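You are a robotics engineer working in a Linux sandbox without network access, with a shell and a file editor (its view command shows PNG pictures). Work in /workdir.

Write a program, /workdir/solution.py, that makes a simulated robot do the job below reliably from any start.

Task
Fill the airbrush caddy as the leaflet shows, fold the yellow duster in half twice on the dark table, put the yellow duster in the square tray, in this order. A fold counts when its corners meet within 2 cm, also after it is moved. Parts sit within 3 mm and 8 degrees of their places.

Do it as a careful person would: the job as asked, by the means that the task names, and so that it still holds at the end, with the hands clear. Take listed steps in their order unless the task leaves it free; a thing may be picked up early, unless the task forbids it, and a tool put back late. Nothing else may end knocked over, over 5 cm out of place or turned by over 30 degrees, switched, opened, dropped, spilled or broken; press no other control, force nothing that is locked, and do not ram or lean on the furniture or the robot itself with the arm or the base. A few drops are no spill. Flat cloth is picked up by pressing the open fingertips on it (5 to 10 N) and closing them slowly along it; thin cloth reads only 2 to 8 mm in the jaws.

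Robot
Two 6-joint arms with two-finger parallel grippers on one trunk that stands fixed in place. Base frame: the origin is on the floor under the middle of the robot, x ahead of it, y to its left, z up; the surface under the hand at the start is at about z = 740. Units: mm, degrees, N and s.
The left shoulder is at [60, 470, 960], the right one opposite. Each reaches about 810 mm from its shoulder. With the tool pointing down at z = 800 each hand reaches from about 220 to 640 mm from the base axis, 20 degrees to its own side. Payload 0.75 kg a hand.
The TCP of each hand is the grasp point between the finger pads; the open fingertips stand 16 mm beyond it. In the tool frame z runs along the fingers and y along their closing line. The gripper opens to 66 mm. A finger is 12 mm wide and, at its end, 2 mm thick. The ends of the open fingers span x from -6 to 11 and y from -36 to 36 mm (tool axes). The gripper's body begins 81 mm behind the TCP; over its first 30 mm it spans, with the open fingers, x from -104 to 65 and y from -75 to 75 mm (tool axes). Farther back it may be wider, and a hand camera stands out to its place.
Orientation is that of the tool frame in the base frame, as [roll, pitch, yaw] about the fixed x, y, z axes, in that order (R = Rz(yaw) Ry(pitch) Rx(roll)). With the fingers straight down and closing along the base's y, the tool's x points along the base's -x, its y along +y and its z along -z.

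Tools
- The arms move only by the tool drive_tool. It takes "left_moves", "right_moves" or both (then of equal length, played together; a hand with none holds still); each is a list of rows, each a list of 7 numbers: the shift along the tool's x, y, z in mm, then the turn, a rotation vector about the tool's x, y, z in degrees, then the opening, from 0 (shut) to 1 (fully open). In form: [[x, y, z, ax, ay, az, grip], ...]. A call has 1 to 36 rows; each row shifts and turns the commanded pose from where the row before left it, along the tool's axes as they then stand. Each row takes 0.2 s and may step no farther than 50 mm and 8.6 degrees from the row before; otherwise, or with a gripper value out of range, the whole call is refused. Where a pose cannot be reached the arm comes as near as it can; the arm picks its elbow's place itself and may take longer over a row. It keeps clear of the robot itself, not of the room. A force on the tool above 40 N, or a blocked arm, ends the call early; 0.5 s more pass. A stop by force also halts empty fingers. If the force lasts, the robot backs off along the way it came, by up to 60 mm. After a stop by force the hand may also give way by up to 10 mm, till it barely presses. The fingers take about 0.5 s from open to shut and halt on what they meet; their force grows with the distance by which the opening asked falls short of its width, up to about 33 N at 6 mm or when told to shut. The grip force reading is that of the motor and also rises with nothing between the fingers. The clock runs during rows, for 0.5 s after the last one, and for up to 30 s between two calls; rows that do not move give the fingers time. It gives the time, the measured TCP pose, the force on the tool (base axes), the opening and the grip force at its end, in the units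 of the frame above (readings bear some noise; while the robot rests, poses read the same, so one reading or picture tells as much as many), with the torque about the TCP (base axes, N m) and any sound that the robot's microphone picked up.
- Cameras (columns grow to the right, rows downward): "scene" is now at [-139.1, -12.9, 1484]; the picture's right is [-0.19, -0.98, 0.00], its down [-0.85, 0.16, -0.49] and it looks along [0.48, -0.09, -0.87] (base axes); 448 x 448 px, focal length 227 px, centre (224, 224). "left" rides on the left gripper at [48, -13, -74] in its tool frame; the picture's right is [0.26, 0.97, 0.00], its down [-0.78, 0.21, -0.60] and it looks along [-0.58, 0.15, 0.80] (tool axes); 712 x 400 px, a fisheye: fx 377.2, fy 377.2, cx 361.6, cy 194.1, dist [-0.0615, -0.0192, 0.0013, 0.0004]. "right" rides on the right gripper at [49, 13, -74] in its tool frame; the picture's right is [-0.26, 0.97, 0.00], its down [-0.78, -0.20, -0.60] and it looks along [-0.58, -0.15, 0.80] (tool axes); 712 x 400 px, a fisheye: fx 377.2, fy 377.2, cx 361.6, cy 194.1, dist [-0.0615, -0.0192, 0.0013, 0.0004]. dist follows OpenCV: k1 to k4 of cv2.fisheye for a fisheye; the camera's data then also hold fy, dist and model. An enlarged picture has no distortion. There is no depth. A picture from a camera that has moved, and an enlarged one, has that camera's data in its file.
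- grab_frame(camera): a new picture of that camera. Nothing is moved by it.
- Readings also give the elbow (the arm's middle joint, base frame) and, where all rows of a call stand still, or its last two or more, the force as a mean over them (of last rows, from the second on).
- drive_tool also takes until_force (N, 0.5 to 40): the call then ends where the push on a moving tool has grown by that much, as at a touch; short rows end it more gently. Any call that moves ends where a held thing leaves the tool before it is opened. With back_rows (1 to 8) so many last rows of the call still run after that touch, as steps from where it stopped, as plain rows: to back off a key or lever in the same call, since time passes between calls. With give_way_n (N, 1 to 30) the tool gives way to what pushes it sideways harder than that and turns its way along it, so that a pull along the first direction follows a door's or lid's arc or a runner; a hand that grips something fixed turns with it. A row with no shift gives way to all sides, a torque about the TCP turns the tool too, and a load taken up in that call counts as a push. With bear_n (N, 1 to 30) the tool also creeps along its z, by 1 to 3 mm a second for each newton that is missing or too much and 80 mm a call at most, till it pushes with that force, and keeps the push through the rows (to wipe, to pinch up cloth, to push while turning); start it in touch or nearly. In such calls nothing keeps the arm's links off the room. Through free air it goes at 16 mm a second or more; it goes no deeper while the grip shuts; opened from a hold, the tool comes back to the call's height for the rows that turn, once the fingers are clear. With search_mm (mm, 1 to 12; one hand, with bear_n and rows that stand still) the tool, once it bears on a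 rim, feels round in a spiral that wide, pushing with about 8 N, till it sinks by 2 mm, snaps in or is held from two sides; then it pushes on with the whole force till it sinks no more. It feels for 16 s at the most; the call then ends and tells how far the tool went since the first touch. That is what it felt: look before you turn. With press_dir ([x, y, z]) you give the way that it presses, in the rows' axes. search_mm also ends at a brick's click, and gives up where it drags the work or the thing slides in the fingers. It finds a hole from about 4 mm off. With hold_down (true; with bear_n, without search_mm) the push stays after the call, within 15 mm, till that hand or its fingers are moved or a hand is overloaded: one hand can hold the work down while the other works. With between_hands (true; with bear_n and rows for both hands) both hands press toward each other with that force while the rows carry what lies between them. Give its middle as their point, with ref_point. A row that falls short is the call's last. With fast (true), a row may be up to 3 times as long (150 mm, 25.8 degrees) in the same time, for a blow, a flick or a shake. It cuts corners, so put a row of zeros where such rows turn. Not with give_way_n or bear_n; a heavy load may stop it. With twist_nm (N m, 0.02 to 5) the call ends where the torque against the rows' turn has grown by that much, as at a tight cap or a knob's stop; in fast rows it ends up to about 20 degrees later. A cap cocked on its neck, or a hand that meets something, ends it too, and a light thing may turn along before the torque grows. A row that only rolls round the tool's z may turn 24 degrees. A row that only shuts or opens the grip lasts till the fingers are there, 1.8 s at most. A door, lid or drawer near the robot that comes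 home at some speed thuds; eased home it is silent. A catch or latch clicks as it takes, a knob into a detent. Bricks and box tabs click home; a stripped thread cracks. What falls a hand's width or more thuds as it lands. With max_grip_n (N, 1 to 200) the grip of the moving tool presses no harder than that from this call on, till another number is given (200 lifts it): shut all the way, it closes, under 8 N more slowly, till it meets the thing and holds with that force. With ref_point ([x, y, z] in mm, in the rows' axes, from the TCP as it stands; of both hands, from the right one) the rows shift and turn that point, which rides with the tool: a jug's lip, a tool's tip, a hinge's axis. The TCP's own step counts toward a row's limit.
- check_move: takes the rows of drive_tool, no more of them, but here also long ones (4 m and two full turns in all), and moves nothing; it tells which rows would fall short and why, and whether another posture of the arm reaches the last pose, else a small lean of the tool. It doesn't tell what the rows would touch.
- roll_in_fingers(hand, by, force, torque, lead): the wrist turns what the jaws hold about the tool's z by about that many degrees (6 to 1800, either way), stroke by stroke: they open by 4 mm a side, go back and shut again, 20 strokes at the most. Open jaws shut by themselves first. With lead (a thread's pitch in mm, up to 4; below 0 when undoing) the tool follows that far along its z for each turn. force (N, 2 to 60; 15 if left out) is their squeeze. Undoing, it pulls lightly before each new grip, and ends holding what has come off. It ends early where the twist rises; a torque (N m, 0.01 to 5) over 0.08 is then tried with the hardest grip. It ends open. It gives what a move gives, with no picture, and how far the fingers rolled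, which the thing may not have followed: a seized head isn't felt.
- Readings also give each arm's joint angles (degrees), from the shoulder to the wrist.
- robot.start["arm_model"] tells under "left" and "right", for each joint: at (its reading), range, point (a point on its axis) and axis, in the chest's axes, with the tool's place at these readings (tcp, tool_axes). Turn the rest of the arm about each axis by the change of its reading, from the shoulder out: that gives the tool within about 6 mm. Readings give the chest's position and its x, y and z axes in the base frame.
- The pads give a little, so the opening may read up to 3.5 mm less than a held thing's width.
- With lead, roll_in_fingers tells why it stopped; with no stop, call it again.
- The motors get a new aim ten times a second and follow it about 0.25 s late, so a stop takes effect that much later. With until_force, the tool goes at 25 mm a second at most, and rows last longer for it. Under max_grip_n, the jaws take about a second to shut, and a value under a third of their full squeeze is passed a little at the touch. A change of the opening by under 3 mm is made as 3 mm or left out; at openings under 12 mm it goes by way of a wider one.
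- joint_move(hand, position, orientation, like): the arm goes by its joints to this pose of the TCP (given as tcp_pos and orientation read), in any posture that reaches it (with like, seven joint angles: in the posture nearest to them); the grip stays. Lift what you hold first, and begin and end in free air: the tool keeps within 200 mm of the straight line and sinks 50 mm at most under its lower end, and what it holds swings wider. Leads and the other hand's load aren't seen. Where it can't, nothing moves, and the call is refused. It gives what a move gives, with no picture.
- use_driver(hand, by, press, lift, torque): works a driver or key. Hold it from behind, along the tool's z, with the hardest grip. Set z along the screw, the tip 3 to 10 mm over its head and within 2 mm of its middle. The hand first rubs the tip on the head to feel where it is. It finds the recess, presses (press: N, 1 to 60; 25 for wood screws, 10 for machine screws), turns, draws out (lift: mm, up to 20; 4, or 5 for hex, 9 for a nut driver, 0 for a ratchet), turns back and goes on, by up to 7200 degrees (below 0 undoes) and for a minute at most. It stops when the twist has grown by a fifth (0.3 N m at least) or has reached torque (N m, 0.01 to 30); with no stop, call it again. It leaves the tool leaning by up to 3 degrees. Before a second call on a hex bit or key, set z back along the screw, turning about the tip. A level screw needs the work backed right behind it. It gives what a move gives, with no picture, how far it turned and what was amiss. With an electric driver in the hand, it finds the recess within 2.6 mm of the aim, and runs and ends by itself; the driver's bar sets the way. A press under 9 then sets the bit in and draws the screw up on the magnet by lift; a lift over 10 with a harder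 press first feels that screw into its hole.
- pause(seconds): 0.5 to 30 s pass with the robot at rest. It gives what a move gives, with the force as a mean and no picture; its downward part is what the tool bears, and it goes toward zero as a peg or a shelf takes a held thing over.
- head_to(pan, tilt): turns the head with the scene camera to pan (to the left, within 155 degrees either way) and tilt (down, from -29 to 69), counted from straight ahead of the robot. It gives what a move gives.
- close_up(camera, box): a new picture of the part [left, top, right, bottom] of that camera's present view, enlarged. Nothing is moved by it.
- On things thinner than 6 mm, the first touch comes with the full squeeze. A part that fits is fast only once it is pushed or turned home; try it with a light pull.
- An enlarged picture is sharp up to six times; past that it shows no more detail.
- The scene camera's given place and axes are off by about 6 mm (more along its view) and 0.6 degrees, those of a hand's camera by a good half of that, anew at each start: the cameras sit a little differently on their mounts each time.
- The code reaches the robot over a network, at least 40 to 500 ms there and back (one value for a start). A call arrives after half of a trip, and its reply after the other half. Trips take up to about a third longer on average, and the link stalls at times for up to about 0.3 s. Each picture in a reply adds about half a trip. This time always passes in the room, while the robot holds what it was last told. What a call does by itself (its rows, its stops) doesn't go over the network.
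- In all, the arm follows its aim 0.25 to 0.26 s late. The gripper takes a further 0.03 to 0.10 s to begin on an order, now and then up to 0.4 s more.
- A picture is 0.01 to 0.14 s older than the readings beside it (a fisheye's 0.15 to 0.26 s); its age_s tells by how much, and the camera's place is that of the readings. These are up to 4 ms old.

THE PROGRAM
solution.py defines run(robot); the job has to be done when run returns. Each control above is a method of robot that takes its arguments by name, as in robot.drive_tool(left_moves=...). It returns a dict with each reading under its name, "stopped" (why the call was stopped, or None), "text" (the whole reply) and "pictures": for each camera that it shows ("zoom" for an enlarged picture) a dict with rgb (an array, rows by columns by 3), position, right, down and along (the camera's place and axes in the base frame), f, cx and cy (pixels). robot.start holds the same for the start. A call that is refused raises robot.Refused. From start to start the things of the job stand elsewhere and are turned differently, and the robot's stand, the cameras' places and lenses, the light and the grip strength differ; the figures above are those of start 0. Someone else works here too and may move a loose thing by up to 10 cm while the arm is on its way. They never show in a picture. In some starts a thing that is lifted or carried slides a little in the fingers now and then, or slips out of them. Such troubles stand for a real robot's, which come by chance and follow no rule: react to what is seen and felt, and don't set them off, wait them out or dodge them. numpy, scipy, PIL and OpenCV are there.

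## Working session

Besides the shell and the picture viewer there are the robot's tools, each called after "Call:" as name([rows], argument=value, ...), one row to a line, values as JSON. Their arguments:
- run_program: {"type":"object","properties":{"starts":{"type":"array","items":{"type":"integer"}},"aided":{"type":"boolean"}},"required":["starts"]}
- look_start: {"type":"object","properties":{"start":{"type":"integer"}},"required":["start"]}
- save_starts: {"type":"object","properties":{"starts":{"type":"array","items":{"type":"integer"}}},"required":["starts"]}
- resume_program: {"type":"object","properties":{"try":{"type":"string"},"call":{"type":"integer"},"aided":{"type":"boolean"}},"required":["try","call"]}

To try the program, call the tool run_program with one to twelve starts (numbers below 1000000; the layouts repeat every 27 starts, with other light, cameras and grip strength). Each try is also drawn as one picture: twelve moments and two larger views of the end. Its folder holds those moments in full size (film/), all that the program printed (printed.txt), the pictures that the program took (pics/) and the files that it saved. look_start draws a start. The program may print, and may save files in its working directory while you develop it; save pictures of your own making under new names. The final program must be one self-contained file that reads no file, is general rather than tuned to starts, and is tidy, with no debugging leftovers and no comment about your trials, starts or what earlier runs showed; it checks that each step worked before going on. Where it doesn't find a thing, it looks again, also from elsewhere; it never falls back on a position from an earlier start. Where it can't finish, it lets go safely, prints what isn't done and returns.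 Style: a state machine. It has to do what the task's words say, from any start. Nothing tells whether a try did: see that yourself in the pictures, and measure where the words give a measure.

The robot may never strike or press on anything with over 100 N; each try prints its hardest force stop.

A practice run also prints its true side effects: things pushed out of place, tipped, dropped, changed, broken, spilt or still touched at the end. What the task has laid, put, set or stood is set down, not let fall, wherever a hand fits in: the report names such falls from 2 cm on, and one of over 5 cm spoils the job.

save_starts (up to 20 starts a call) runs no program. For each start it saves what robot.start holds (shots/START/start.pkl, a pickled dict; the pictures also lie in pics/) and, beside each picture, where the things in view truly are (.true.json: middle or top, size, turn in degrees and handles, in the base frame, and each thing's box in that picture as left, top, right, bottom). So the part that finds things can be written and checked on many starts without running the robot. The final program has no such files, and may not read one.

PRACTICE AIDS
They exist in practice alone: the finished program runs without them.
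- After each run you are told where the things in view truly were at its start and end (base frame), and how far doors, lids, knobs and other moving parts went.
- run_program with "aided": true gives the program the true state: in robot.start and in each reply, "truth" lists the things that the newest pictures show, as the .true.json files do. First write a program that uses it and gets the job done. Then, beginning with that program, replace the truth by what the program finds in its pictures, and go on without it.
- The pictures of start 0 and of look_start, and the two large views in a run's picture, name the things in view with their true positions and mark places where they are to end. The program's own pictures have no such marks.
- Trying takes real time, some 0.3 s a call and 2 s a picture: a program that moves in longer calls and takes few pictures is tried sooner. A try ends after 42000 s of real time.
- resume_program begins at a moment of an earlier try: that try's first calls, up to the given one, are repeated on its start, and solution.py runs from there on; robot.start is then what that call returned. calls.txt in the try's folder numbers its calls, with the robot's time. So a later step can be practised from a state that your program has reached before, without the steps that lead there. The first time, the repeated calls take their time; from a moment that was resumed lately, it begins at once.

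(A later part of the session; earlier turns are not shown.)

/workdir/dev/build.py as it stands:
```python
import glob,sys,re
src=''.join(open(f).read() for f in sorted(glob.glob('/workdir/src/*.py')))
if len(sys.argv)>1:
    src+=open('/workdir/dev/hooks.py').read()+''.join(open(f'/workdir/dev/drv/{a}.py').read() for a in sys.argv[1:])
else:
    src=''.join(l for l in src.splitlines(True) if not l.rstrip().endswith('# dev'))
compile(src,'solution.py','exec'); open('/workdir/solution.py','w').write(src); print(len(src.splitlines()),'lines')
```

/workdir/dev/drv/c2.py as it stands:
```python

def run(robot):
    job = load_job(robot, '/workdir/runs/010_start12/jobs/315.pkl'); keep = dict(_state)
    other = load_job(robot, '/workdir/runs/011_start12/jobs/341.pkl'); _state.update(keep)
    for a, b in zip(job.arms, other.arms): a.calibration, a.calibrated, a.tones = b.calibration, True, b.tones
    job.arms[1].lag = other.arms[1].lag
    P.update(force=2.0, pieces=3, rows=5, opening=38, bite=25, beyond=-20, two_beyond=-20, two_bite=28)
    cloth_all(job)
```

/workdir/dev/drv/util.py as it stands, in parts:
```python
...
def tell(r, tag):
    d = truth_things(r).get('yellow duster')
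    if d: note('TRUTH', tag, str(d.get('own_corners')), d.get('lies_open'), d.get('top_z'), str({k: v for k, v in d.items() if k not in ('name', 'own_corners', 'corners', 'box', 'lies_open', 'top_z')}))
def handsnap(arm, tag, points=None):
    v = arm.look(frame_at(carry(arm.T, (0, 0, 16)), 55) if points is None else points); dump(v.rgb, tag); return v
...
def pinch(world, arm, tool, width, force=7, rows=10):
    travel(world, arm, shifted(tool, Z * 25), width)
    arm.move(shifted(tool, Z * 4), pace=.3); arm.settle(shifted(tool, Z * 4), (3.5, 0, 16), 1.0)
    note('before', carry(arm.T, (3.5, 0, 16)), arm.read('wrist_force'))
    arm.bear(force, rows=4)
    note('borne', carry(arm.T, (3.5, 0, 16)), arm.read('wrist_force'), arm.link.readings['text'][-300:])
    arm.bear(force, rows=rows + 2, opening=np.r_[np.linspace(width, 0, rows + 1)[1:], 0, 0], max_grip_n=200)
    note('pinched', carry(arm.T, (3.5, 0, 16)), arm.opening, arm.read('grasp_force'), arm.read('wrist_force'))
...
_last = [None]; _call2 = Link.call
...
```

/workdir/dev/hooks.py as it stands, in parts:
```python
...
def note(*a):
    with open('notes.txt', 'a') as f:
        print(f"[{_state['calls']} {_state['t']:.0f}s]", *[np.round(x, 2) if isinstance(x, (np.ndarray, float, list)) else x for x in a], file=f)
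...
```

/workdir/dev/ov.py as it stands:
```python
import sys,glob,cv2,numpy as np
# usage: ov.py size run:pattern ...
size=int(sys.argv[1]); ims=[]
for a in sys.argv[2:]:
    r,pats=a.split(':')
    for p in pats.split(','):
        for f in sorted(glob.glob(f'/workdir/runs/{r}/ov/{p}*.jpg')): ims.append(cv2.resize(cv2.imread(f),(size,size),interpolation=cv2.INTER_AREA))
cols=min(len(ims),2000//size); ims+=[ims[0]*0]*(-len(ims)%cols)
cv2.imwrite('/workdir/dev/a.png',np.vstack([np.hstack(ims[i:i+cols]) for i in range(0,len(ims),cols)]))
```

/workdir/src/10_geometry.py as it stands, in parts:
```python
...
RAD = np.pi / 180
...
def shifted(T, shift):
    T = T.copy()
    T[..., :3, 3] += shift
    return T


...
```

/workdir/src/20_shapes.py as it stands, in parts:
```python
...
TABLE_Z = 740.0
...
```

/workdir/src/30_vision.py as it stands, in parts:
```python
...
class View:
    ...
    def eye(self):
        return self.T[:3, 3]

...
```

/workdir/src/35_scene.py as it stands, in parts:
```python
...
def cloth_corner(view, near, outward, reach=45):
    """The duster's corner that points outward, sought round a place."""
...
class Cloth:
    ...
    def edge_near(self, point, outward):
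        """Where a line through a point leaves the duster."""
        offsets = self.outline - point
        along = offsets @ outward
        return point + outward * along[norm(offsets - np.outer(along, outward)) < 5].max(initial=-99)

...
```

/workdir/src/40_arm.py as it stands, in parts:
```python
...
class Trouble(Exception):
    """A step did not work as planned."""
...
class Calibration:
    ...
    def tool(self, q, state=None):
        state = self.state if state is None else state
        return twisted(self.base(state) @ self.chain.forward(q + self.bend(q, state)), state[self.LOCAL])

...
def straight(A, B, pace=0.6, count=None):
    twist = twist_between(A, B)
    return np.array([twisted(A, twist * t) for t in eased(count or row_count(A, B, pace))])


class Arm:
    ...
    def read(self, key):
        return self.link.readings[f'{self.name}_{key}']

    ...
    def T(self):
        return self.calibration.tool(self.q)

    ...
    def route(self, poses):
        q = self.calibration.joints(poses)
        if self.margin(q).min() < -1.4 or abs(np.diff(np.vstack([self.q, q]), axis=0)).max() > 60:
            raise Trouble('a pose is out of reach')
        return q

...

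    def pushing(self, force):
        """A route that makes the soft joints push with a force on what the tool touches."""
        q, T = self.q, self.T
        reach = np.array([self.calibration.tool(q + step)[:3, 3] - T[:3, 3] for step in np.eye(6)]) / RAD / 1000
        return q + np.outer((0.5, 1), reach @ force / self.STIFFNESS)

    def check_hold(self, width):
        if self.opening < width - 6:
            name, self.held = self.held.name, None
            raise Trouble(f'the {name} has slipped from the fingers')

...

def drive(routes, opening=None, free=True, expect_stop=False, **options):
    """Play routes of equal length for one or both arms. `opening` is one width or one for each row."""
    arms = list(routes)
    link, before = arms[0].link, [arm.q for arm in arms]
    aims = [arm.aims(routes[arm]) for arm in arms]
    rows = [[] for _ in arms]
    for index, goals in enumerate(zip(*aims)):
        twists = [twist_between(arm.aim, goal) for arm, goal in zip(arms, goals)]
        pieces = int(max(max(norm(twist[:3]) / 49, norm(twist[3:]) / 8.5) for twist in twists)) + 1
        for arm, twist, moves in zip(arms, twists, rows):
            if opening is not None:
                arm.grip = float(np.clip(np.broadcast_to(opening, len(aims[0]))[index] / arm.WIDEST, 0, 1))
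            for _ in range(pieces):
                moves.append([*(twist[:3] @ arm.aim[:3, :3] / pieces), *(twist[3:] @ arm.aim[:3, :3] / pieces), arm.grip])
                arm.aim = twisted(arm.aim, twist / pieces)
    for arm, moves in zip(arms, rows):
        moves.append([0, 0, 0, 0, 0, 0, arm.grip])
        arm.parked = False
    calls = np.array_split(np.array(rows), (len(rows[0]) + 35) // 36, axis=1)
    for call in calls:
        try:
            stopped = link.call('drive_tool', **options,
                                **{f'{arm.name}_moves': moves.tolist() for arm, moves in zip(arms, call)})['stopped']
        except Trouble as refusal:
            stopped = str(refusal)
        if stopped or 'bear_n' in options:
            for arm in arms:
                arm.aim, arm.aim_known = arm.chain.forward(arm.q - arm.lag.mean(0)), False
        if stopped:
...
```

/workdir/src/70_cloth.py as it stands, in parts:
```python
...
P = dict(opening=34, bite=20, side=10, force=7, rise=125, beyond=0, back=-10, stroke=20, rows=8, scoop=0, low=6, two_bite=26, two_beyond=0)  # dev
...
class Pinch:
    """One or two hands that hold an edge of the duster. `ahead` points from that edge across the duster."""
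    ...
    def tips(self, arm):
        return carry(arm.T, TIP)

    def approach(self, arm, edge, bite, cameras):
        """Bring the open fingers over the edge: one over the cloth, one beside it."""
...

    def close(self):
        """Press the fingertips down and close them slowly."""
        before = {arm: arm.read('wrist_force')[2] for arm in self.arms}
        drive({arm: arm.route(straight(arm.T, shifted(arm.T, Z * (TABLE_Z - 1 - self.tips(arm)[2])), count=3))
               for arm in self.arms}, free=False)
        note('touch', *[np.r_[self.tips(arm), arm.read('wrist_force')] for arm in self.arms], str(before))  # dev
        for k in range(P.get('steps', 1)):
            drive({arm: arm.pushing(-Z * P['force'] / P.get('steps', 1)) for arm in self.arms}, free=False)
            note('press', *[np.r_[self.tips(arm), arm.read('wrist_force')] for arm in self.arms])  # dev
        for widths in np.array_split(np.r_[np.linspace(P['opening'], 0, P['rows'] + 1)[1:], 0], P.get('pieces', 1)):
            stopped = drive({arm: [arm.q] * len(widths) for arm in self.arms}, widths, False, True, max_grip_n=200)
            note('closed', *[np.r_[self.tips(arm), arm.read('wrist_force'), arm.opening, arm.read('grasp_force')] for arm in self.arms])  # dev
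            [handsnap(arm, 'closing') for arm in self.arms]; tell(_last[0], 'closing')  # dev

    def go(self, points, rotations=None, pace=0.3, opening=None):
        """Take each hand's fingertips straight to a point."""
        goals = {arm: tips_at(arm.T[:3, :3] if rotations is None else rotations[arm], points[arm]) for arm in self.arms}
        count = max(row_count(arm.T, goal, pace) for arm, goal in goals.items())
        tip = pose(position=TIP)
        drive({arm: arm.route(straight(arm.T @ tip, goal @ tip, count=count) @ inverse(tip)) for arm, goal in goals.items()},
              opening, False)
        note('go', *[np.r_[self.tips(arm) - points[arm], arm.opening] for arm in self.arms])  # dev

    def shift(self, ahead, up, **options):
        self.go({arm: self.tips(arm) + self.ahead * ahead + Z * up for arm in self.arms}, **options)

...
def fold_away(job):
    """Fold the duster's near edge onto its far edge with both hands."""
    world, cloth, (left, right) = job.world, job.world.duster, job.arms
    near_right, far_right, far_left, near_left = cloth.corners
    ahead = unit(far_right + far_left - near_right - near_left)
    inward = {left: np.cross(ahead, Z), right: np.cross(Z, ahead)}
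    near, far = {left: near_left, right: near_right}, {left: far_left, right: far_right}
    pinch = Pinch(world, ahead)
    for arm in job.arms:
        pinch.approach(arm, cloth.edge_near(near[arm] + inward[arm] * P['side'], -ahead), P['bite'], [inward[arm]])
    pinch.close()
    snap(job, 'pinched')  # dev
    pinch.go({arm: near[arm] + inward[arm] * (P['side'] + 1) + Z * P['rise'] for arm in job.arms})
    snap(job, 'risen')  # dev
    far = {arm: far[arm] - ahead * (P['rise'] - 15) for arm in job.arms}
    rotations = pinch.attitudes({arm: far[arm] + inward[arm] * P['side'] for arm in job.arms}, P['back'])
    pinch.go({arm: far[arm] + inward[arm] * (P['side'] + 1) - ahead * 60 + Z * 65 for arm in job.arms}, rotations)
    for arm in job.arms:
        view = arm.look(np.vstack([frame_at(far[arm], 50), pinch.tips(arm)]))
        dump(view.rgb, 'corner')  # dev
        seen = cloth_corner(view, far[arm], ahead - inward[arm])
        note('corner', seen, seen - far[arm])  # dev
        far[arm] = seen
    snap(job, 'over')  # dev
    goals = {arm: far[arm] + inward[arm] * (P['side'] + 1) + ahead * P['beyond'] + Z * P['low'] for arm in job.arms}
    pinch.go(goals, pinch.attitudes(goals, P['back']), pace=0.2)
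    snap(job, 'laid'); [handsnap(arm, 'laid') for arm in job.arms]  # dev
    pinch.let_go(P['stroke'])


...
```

Call:
resume_program(try="010_start12", call=315, aided=true)

```text
start 12: the program crashed; ended at 621 s after 31 calls; force stops 0; side effects: duster is still touched; picture: runs/013_start12/film.png
truly, at the start (base frame, mm): airbrush middle [317.0, 280.0, 756.0], turned -90.0 degrees; red paint bottle middle [391.0, 379.0, 781.0], turned 141.0 degrees; yellow paint bottle middle [347.0, 387.0, 781.0], turned -83.0 degrees; blue paint bottle middle [443.0, 371.0, 781.0], turned -36.0 degrees; green paint bottle middle [380.0, 314.0, 781.0], turned -179.0 degrees; cleaner bottle middle [317.0, 162.0, 784.0], turned -107.0 degrees; large colour cup middle [392.0, 258.0, 765.0], turned 36.0 degrees; small colour cup middle [474.0, 15.0, 754.0], turned -45.0 degrees; moisture trap middle [485.0, 67.0, 763.0], turned 167.0 degrees; brass hose coupler middle [261.0, 223.0, 755.0], turned -148.0 degrees; nozzle pot middle [349.0, 429.0, 764.0], turned -155.0 degrees; needle oil bottle middle [527.0, 453.0, 761.0], turned -162.0 degrees; yellow duster middle [422.0, -24.0, 741.0], its own corners [[555.0, -160.0, 741.0], [559.0, 100.0, 741.0], [296.0, 107.0, 741.0], [292.0, -153.0, 741.0]], 100% lying open; dark table top [500.0, 0.0, 740.0], turned -90.0 degrees; square tray top [421.0, -295.0, 744.0], turned 90.0 degrees; airbrush project board middle [461.0, 290.0, 745.0], turned -90.0 degrees
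truly, at the end (base frame, mm): airbrush middle [503.0, 290.0, 765.0], turned -90.0 degrees; red paint bottle middle [603.0, 332.0, 790.0], turned 112.0 degrees; yellow paint bottle middle [602.0, 285.0, 790.0], turned -113.0 degrees; cleaner bottle middle [604.0, 384.0, 793.0], turned -87.0 degrees; large colour cup middle [558.0, 387.0, 774.0], turned 57.0 degrees; small colour cup middle [557.0, 345.0, 772.0], turned -35.0 degrees; moisture trap middle [557.0, 304.0, 781.0], turned -78.0 degrees; brass hose coupler middle [557.0, 266.0, 774.0], turned -148.0 degrees; nozzle pot middle [556.0, 227.0, 773.0], turned -61.0 degrees; needle oil bottle middle [557.0, 188.0, 780.0], turned -101.0 degrees; yellow duster middle [381.0, 12.0, 748.0], its own corners [[490.0, -121.0, 741.0], [497.0, 139.0, 742.0], [389.0, 100.0, 816.0], [302.0, -116.0, 745.0]], 72% lying open; dark table top [500.0, 0.0, 740.0], turned -90.0 degrees; square tray top [421.0, -295.0, 744.0], turned 90.0 degrees; square tray middle [421.0, -295.0, 751.0], turned -90.0 degrees; airbrush project board middle [461.0, 290.0, 745.0], turned -90.0 degrees; caddy leaflet middle [641.0, -89.0, 885.0], turned -90.0 degrees
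Traceback (most recent call last):
  File "solution.py", line 2387, in run
    cloth_all(job)
    ~~~~~~~~~^^^^^
  File "solution.py", line 2376, in cloth_all
    fold_away(job); cloth_look(job, 'half'); save_job(job, 'half')
    ~~~~~~~~~^^^^^
  File "solution.py", line 2041, in fold_away
    seen = cloth_corner(view, far[arm], ahead - inward[arm])
  File "solution.py", line 1020, in cloth_corner
    raise Trouble("the duster's corner is not seen")
<run_path>.Trouble: the duster's corner is not seen
```

```bash
cd /workdir; tail -n +5 runs/013_start12/notes.txt | cut -c1-260 | sed 's/  */ /g'; ls -la --time-style=full-iso runs/013_start12/ov | cut -c44-52,68-72 | tr '\n' ' '
```

```text
[327 582s] approach left [297.56 100.26 740. ] [296.7 101.68 744.56] [-0.02 -1. 0. -1. 0.02 0. -0. -0. -1. ] [ 57.06 35.14 99.07 0.05 44.58 143.33]
[330 592s] approach right [ 295.56 -138.43 740. ] [ 295.86 -137.97 744.17] [ 0.02 1. 0. 1. -0.02 -0. -0. 0. -1. ] [ 54.41 30.86 107.84 -1.46 41.09 144.41]
[331 594s] touch [296.94 100.03 740.24 -3.9 4.3 3.8 ] [ 296.15 -138.21 740.36 -2.3 -2.6 6.3 ] {<<run_path>.Arm object at 0x7fcf6c996a50>: -0.3, <<run_path>.Arm object at 0x7fcf6c9f6490>: 2.1}
[332 595s] press [297.09 99.87 739.74 1.6 -2.3 10.8 ] [ 297.39 -136.49 740.07 0.7 0.5 8.7 ]
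[333 601s] closed [297.62 100.11 739.83 0.3 0.9 9.3 21.1 1. ] [ 299.52 -137.03 740.38 -1.4 1. 7.5 23. 0.1 ]
[335 601s] TRUTH closing [[551.0, -156.0, 741.0], [551.0, 104.0, 741.0], [293.0, 107.0, 741.0], [291.0, -150.0, 741.0]] 1.0 742.0 {'centre': [416.0, -21.0, 741.0]}
[336 604s] closed [296.61 99.62 740.33 0. 1.3 9.2 7. 4.5 ] [ 299.44 -138.15 740.93 -1.5 -1.5 12. 6.6 0.2 ]
[338 604s] TRUTH closing [[541.0, -159.0, 741.0], [544.0, 101.0, 741.0], [304.0, 106.0, 751.0], [299.0, -147.0, 741.0]] 1.0 751.0 {'centre': [409.0, -23.0, 741.0]}
[339 611s] closed [296.61 99.52 740.33 0.4 0.3 10.7 7. 4.3 ] [ 299.62 -138.3 741.02 -1.6 -2.2 8.3 0. 15. ]
[341 611s] TRUTH closing [[540.0, -160.0, 741.0], [544.0, 101.0, 741.0], [304.0, 106.0, 751.0], [301.0, -148.0, 740.0]] 0.99 751.0 {'centre': [408.0, -23.0, 741.0]}
[342 611s] TRUTH pinched [[540.0, -160.0, 741.0], [544.0, 101.0, 741.0], [304.0, 106.0, 751.0], [301.0, -148.0, 740.0]] 0.99 751.0 {'centre': [408.0, -23.0, 741.0]}
[343 616s] go [ 0.35 0.85 -2.09 1.6 ] [2.26 1.4 0.64 0. ]
[344 616s] TRUTH risen [[490.0, -121.0, 741.0], [497.0, 139.0, 742.0], [297.0, 105.0, 876.0], [231.0, -94.0, 736.0]] 0.86 876.0 {'centre': [368.0, 11.0, 763.0]}
[345 620s] go [-1.19 -1.25 -1.59 1.6 ] [2.39 0.47 0.54 0. ]
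 14:52:25. . 14:53:15. .. 14:45:48. 323_ 14:45:48. 323_ 14:48:53. 334_ 14:48:59. 335_ 14:49:37. 337_ 14:49:42. 338_ 14:51:07. 340_ 14:51:12. 341_ 14:51:17. 342_ 14:51:52. 344_ 14:52:25. 346_ 
```

```bash
cd /workdir && python dev/ov.py 480 013_start12:33,34
```

```text
(no output)
```

View /workdir/dev/a.png

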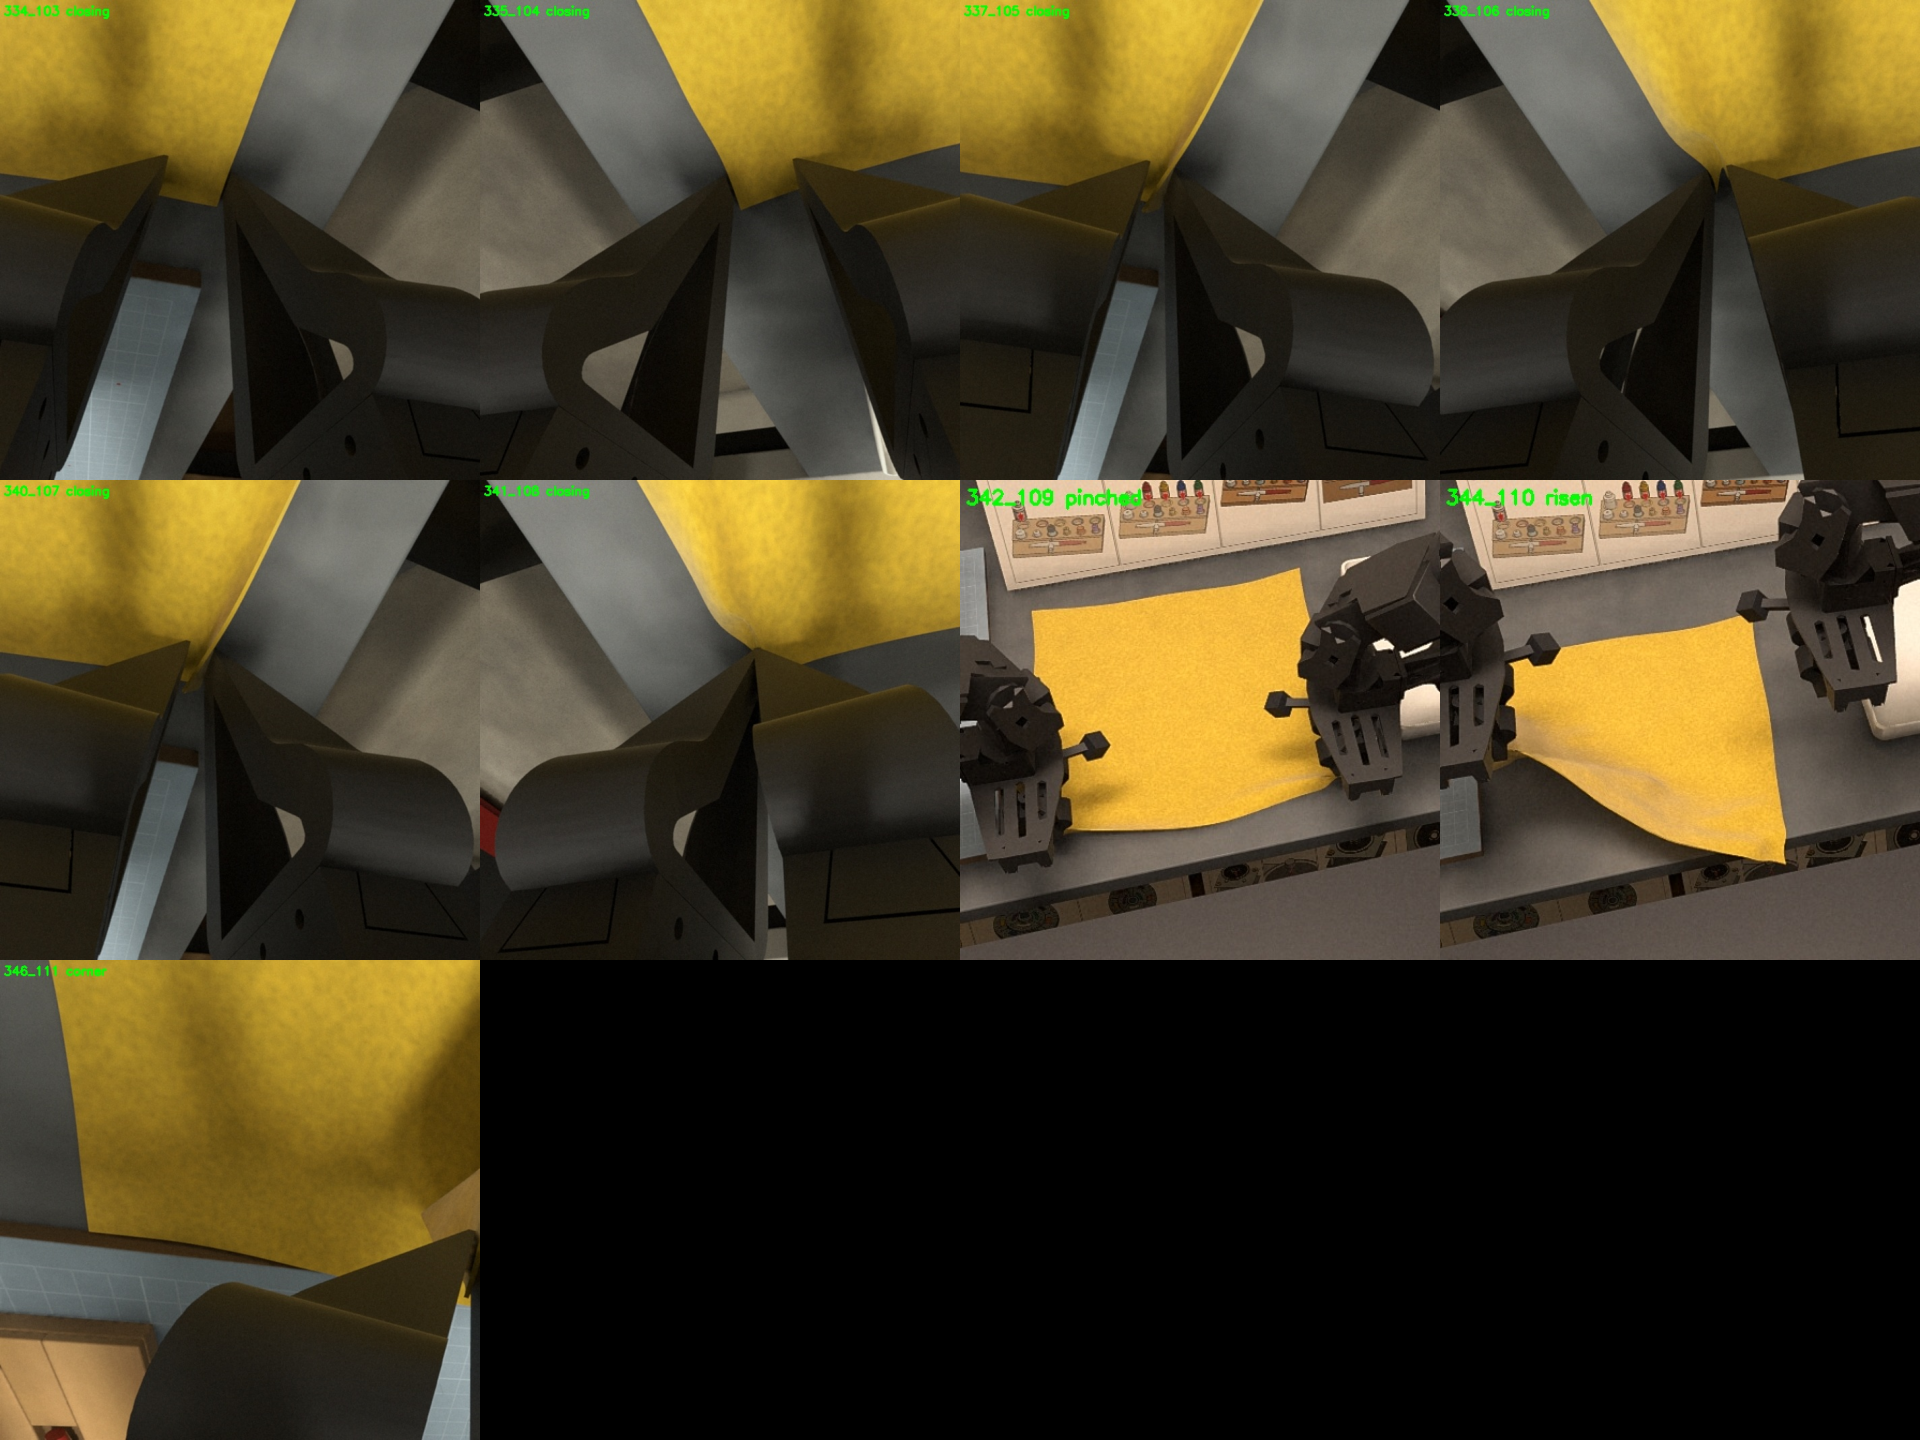

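```bash
cd /workdir && python - <<'E'
p='src/70_cloth.py'; s=open(p).read()
a=s.index("    def close(self):"); b=s.index("    def go(self")
s=s[:a]+'''    def close(self):
        """Press the fingertips down, close them slowly and ease off."""
        drive({arm: arm.pushing(-Z * P['force'], shifted(arm.T, Z * (TABLE_Z - 1 - self.tips(arm)[2]))) for arm in self.arms},
              free=False, max_grip_n=200)
        note('press', *[np.r_[self.tips(arm), arm.read('wrist_force')] for arm in self.arms])  # dev
        widths = np.r_[np.linspace(P['opening'], 0, P['rows'] + 1)[1:], 0, 0]
        drive({arm: arm.q + np.outer(np.arange(len(widths)) % 2, np.eye(6)[5] * 0.0) for arm in self.arms}, widths, False, True, tremble=0.06)
        note('closed', *[np.r_[self.tips(arm), arm.read('wrist_force'), arm.opening, arm.read('grasp_force')] for arm in self.arms])  # dev
        tell(job_link_snap(self), 'closed')  # dev
        self.shift(0, 12, opening=0, pace=0.1)
        [handsnap(arm, 'eased') for arm in self.arms]; tell(_last[0], 'eased')  # dev
        if min(arm.opening for arm in self.arms) < 0.6:
            raise Trouble('the pinch is empty')

'''+s[b:]
s=s.replace("        tell(job_link_snap(self), 'closed')  # dev\n","")
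s=s.replace("{arm: arm.q + np.outer(np.arange(len(widths)) % 2, np.eye(6)[5] * 0.0) for arm in self.arms}","{arm: [arm.q] * len(widths) for arm in self.arms}")
s=s.replace('''        pinch.approach(arm, cloth.edge_near(near[arm] + inward[arm] * P['side'], -ahead), P['bite'], [inward[arm]])
''','''        side = cloth.edge_near(near[arm] + ahead * P['bite'], -inward[arm])
        inset[arm] = max((side - near[arm]) @ inward[arm], 0) + P['side']
        pinch.approach(arm, cloth.edge_near(near[arm] + inward[arm] * inset[arm], -ahead), P['bite'], [inward[arm]])
''')
s=s.replace("    pinch = Pinch(world, ahead)\n    for arm in job.arms:","    pinch, inset = Pinch(world, ahead), {}\n    for arm in job.arms:")
s=s.replace("(P['side'] + 1)","(inset[arm] + 1)").replace("far[arm] + inward[arm] * P['side']","far[arm] + inward[arm] * inset[arm]")
s=s.replace('''        seen = cloth_corner(view, far[arm], ahead - inward[arm])
''','''        try: seen = cloth_corner(view, far[arm], ahead - inward[arm])  # dev
        except Trouble as t: note(t); seen = far[arm]  # dev
''')
open(p,'w').write(s)
p='src/40_arm.py'; s=open(p).read()
a=s.index("    def pushing(self"); b=s.index("    def check_hold")
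s=s[:a]+'''    def pushing(self, force, T):
        """A route to a pose, and on so that the soft joints push with a force on what the tool touches there."""
        way = self.route(straight(self.T, T, count=3))
        reach = np.array([self.calibration.tool(way[-1] + step)[:3, 3] - T[:3, 3] for step in np.eye(6)]) / RAD / 1000
        return np.vstack([way, way[-1] + np.outer((0.5, 1), reach @ force / self.STIFFNESS)])

'''+s[b:]
s=s.replace("def drive(routes, opening=None, free=True, expect_stop=False, **options):","def drive(routes, opening=None, free=True, expect_stop=False, tremble=0, **options):")
s=s.replace('''        arm.parked = False
    calls''','''        arm.parked = False
        for index, row in enumerate(moves[:len(moves) // 2 * 2]):
            row[0] += tremble * (-1) ** index
    calls''')
open(p,'w').write(s)
E
sed -i "s/    P.update(.*/    P.update(force=2.0, rows=10, opening=30, bite=33, side=14, beyond=-25, two_beyond=-25, two_bite=33)/" dev/drv/c2.py
python dev/build.py util c2
```

```text
2391 lines
```

Call:
resume_program(try="010_start12", call=315, aided=true)

```text
start 12: the program ran to its end; ended at 734 s after 98 calls; force stops 0; side effects: none; picture: runs/014_start12/film.png
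truly, at the start (base frame, mm): airbrush middle [317.0, 280.0, 756.0], turned -90.0 degrees; red paint bottle middle [391.0, 379.0, 781.0], turned 141.0 degrees; yellow paint bottle middle [347.0, 387.0, 781.0], turned -83.0 degrees; blue paint bottle middle [443.0, 371.0, 781.0], turned -36.0 degrees; green paint bottle middle [380.0, 314.0, 781.0], turned -179.0 degrees; cleaner bottle middle [317.0, 162.0, 784.0], turned -107.0 degrees; large colour cup middle [392.0, 258.0, 765.0], turned 36.0 degrees; small colour cup middle [474.0, 15.0, 754.0], turned -45.0 degrees; moisture trap middle [485.0, 67.0, 763.0], turned 167.0 degrees; brass hose coupler middle [261.0, 223.0, 755.0], turned -148.0 degrees; nozzle pot middle [349.0, 429.0, 764.0], turned -155.0 degrees; needle oil bottle middle [527.0, 453.0, 761.0], turned -162.0 degrees; yellow duster middle [422.0, -24.0, 741.0], its own corners [[555.0, -160.0, 741.0], [559.0, 100.0, 741.0], [296.0, 107.0, 741.0], [292.0, -153.0, 741.0]], 100% lying open; dark table top [500.0, 0.0, 740.0], turned -90.0 degrees; square tray top [421.0, -295.0, 744.0], turned 90.0 degrees; airbrush project board middle [461.0, 290.0, 745.0], turned -90.0 degrees
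truly, at the end (base frame, mm): airbrush middle [503.0, 290.0, 765.0], turned -90.0 degrees; red paint bottle middle [603.0, 332.0, 790.0], turned 112.0 degrees; yellow paint bottle middle [602.0, 285.0, 790.0], turned -113.0 degrees; blue paint bottle middle [604.0, 238.0, 790.0], turned -55.0 degrees; green paint bottle middle [603.0, 192.0, 790.0], turned -68.0 degrees; cleaner bottle middle [604.0, 384.0, 793.0], turned -87.0 degrees; large colour cup middle [558.0, 387.0, 774.0], turned 57.0 degrees; small colour cup middle [557.0, 345.0, 772.0], turned -35.0 degrees; moisture trap middle [557.0, 304.0, 781.0], turned -78.0 degrees; brass hose coupler middle [557.0, 266.0, 774.0], turned -148.0 degrees; nozzle pot middle [556.0, 227.0, 773.0], turned -61.0 degrees; needle oil bottle middle [557.0, 188.0, 780.0], turned -101.0 degrees; yellow duster middle [412.0, -247.0, 753.0], its own corners [[459.0, -214.0, 773.0], [464.0, -163.0, 741.0], [457.0, -158.0, 752.0], [427.0, -243.0, 747.0]], 30% lying open; dark table top [500.0, 0.0, 740.0], turned -90.0 degrees; square tray top [421.0, -295.0, 744.0], turned 90.0 degrees; square tray middle [421.0, -295.0, 751.0], turned -90.0 degrees
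```

```bash
cd /workdir; tail -n +5 runs/014_start12/notes.txt | cut -c1-260 | sed 's/  */ /g'; ls -la --time-style=full-iso runs/014_start12/ov | cut -c44-52,68-72 | tr '\n' ' '
```

```text
[327 582s] approach left [309.57 96.11 740. ] [308.64 96.21 745.23] [-0.01 -1. 0. -1. 0.01 0.01 -0.01 -0. -1. ] [ 56.21 36.69 95.72 -0.01 46.58 143.42]
[331 594s] approach right [ 307.55 -132.22 740. ] [ 307.06 -132.39 743.56] [ 0.02 1. -0. 1. -0.02 -0. -0. -0. -1. ] [ 53.51 32.32 105.03 -1.21 42.41 143.6 ]
[332 595s] press [308.64 93.82 739.92 -1. 1.4 9.4 ] [ 307.9 -132.77 740.26 -1.3 -0.8 11.5 ]
[333 600s] closed [307.11 91.92 739.81 -1.5 -0.4 9.2 2. 33. ] [ 308.33 -132.54 740.37 -1.4 -1.1 11.4 1.6 32.9 ]
[334 601s] go [-2.28 2.49 -4.27 1.6 ] [1.13 2.34 2.15 1.2 ]
[336 601s] TRUTH eased [[541.0, -157.0, 741.0], [545.0, 104.0, 741.0], [309.0, 107.0, 748.0], [299.0, -128.0, 741.0]] 0.98 765.0 {'centre': [410.0, -20.0, 743.0]}
[337 601s] TRUTH pinched [[541.0, -157.0, 741.0], [545.0, 104.0, 741.0], [309.0, 107.0, 748.0], [299.0, -128.0, 741.0]] 0.98 765.0 {'centre': [410.0, -20.0, 743.0]}
[338 606s] go [-1.46 -0.65 -3.2 1.6 ] [0.6 1.55 2.02 1.2 ]
[339 606s] TRUTH risen [[454.0, -157.0, 741.0], [459.0, 104.0, 741.0], [294.0, 108.0, 863.0], [282.0, -126.0, 853.0]] 0.7 878.0 {'centre': [348.0, -19.0, 788.0]}
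[340 610s] go [-2.25 0.15 -0.61 1.6 ] [-0.08 1.83 0.62 1.2 ]
[341 610s] corner [453.09 106.51 741. ] [ 9.72 -1.3 0. ]
[342 610s] corner [ 451.06 -150.6 741. ] [7.7 0.28 0. ]
[343 610s] TRUTH over [[453.0, -156.0, 741.0], [457.0, 104.0, 741.0], [385.0, 106.0, 806.0], [371.0, -128.0, 795.0]] 0.51 818.0 {'centre': [380.0, -20.0, 759.0]}
[344 615s] go [-2.84 -0.73 -0.7 1.6 ] [0.9 0.29 0.47 1.2 ]
[345 615s] TRUTH laid [[452.0, -157.0, 741.0], [458.0, 103.0, 741.0], [429.0, 103.0, 747.0], [411.0, -130.0, 744.0]] 0.5 771.0 {'centre': [392.0, -21.0, 744.0]}
[349 622s] go [-2.3 -0.02 -2.12 19.5 ] [ 0.29 0.13 -1.99 19.5 ]
[350 624s] go [ 0.18 0.51 -5.36 19.5 ] [ 0.08 -0.34 -2.99 19.5 ]
[359 638s] TRUTH half [[451.0, -157.0, 741.0], [459.0, 102.0, 741.0], [449.0, 101.0, 755.0], [438.0, -137.0, 769.0]] 0.52 769.0 {'centre': [394.0, -21.0, 743.0]}
[359 638s] cloth [ 332.79 -145.45 448.19 -151.46 454.22 107.45 326.78 116.45] 32913.0 True
[359 638s] STATE half
[362 648s] approach right [ 390.49 -129.5 740. ] [ 390.88 -128.6 744.12] [-1. 0. -0. 0. 1. -0. 0. -0. -1.] [45.57 40.99 87.39 -1.17 51.4 44.6 ]
[363 650s] press [ 391.53 -128.02 740.91 -0.2 0.1 11.2 ]
[364 653s] closed [ 391.39 -126.7 740.83 -0.8 1.7 11. 5.9 22.4 ]
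[365 655s] go [ 0.18 -3.21 -3.68 5.1 ]
[366 655s] TRUTH eased [[431.0, -161.0, 767.0], [437.0, 80.0, 741.0], [426.0, 78.0, 755.0], [441.0, -130.0, 779.0]] 0.49 779.0 {'centre': [385.0, -45.0, 745.0]}
[367 655s] TRUTH pinched [[431.0, -161.0, 767.0], [437.0, 80.0, 741.0], [426.0, 78.0, 755.0], [441.0, -130.0, 779.0]] 0.49 779.0 {'centre': [385.0, -45.0, 745.0]}
[368 659s] go [-0.31 -0.41 -4.75 5.1 ]
[369 659s] TRUTH risen [[429.0, -178.0, 880.0], [432.0, 5.0, 741.0], [421.0, 1.0, 755.0], [435.0, -135.0, 881.0]] 0.36 881.0 {'centre': [386.0, -103.0, 786.0]}
[370 663s] go [-0.08 0.03 0.79 5.1 ]
[372 663s] TRUTH over [[429.0, -97.0, 839.0], [431.0, 4.0, 741.0], [421.0, 0.0, 755.0], [435.0, -54.0, 835.0]] 0.27 839.0 {'centre': [388.0, -78.0, 766.0]}
[372 663s] corners [302.07 -4.84 741. 427.92 7.16 741. ] [-24.71 -11.29 0. -26.29 9.71 0. ] -0.96
[373 668s] go [1.75 0.14 2.12 5.1 ]
[374 668s] TRUTH laid [[417.0, -49.0, 766.0], [431.0, 4.0, 741.0], [424.0, 1.0, 754.0], [403.0, 5.0, 764.0]] 0.26 784.0 {'centre': [381.0, -62.0, 748.0]}
[377 673s] go [ 0.21 -0.24 -1.02 19.5 ]
[378 676s] go [-0.06 -1.3 -9.32 19.5 ]
[386 682s] TRUTH quarter [[412.0, 5.0, 772.0], [431.0, 4.0, 741.0], [425.0, 1.0, 753.0], [414.0, 17.0, 743.0]] 0.27 786.0 {'centre': [380.0, -62.0, 747.0]}
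[386 682s] cloth [ 325.7 -125.4 460.44 -97.23 429.31 9.4 299.57 -8.75] 16293.5 True
[386 682s] STATE quarter
[388 692s] approach right [368.05 -13.75 740. ] [367.69 -13.58 744.46] [-0.97 -0.25 -0. -0.25 0.97 -0. 0. -0. -1. ] [55.75 54.81 59.32 -1.31 65.69 40.19]
[389 694s] press [368.33 -12.49 742.7 2.8 5.3 13.1 ]
[390 697s] closed [369.2 -11.04 742.8 -1.7 -2. 13.3 2.3 23.1 ]
[391 699s] go [-2.48 -3.67 -8.02 2. ]
[392 699s] TRUTH eased [[415.0, -9.0, 782.0], [427.0, 11.0, 741.0], [423.0, 8.0, 752.0], [400.0, 18.0, 751.0]] 0.26 782.0 {'centre': [380.0, -57.0, 747.0]}
[393 699s] TRUTH pinched [[415.0, -9.0, 782.0], [427.0, 11.0, 741.0], [423.0, 8.0, 752.0], [400.0, 18.0, 751.0]] 0.26 782.0 {'centre': [380.0, -57.0, 747.0]}
[394 704s] go [ -0.65 -2.47 -11.61 2. ]
[395 704s] TRUTH risen [[426.0, -37.0, 921.0], [426.0, 8.0, 741.0], [419.0, 6.0, 754.0], [388.0, -12.0, 883.0]] 0.19 921.0 {'centre': [378.0, -53.0, 804.0]}
[396 712s] go [ 0.15 0.33 -2.12 2.3 ]
[397 712s] TRUTH over tray [[470.0, -310.0, 929.0], [464.0, -163.0, 741.0], [457.0, -158.0, 752.0], [439.0, -281.0, 892.0]] 0.33 929.0 {'centre': [412.0, -257.0, 817.0]}
[398 715s] go [1.6 1.27 2.35 2.3 ]
[399 715s] TRUTH touching [[471.0, -297.0, 860.0], [464.0, -163.0, 741.0], [457.0, -158.0, 752.0], [434.0, -272.0, 818.0]] 0.32 860.0 {'centre': [413.0, -259.0, 772.0]}
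[400 720s] go [-0.13 1.5 0.33 2.3 ]
[401 720s] TRUTH laid [[462.0, -228.0, 787.0], [464.0, -163.0, 741.0], [457.0, -158.0, 752.0], [427.0, -243.0, 747.0]] 0.29 788.0 {'centre': [412.0, -244.0, 754.0]}
[404 725s] go [-2.46 -1.34 -5.89 19.5 ]
[405 727s] go [-3.01 -0.71 -6.46 19.5 ]
[413 732s] TRUTH stowed [[459.0, -214.0, 773.0], [464.0, -163.0, 741.0], [457.0, -158.0, 752.0], [427.0, -243.0, 747.0]] 0.3 788.0 {'centre': [412.0, -247.0, 753.0]}
[413 732s] cloth [ 361.7 -304.4 495.38 -300.32 464.27 -155.58 335.63 -160.67] 19293.0 True
 15:17:17. . 15:18:03. .. 14:55:58. 323_ 14:55:59. 323_ 14:58:34. 335_ 14:58:38. 336_ 14:58:42. 337_ 14:59:19. 339_ 15:00:00. 341_ 15:00:04. 342_ 15:00:07. 343_ 15:00:52. 345_ 15:00:57. 346_ 15:01:01. 347_ 15:02:41. 359_ 15:04:39. 366_ 15:04:43. 367_ 15:05:26. 369_ 15:06:01. 371_ 15:06:05. 372_ 15:06:56. 374_ 15:07:01. 375_ 15:08:34. 386_ 15:11:19. 392_ 15:11:23. 393_ 15:12:26. 395_ 15:14:17. 397_ 15:14:56. 399_ 15:15:59. 401_ 15:16:04. 402_ 15:17:17. 413_ 
```

```bash
cd /workdir && python - <<'E'
import cv2,glob
for p in ('359','386','413'):
    f=glob.glob(f'/workdir/runs/014_start12/ov/{p}_*.jpg')[0]; im=cv2.imread(f)
    if im.shape[1]>1000: cv2.imwrite(f,im[300:800,300:800] if p!='413' else im[250:750,450:950])
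E
python dev/ov.py 400 014_start12:335,336,339,343,345,346,347,359,366,367,369,372,374,375,386,392,395,397,401,413
```

```text
(no output)
```

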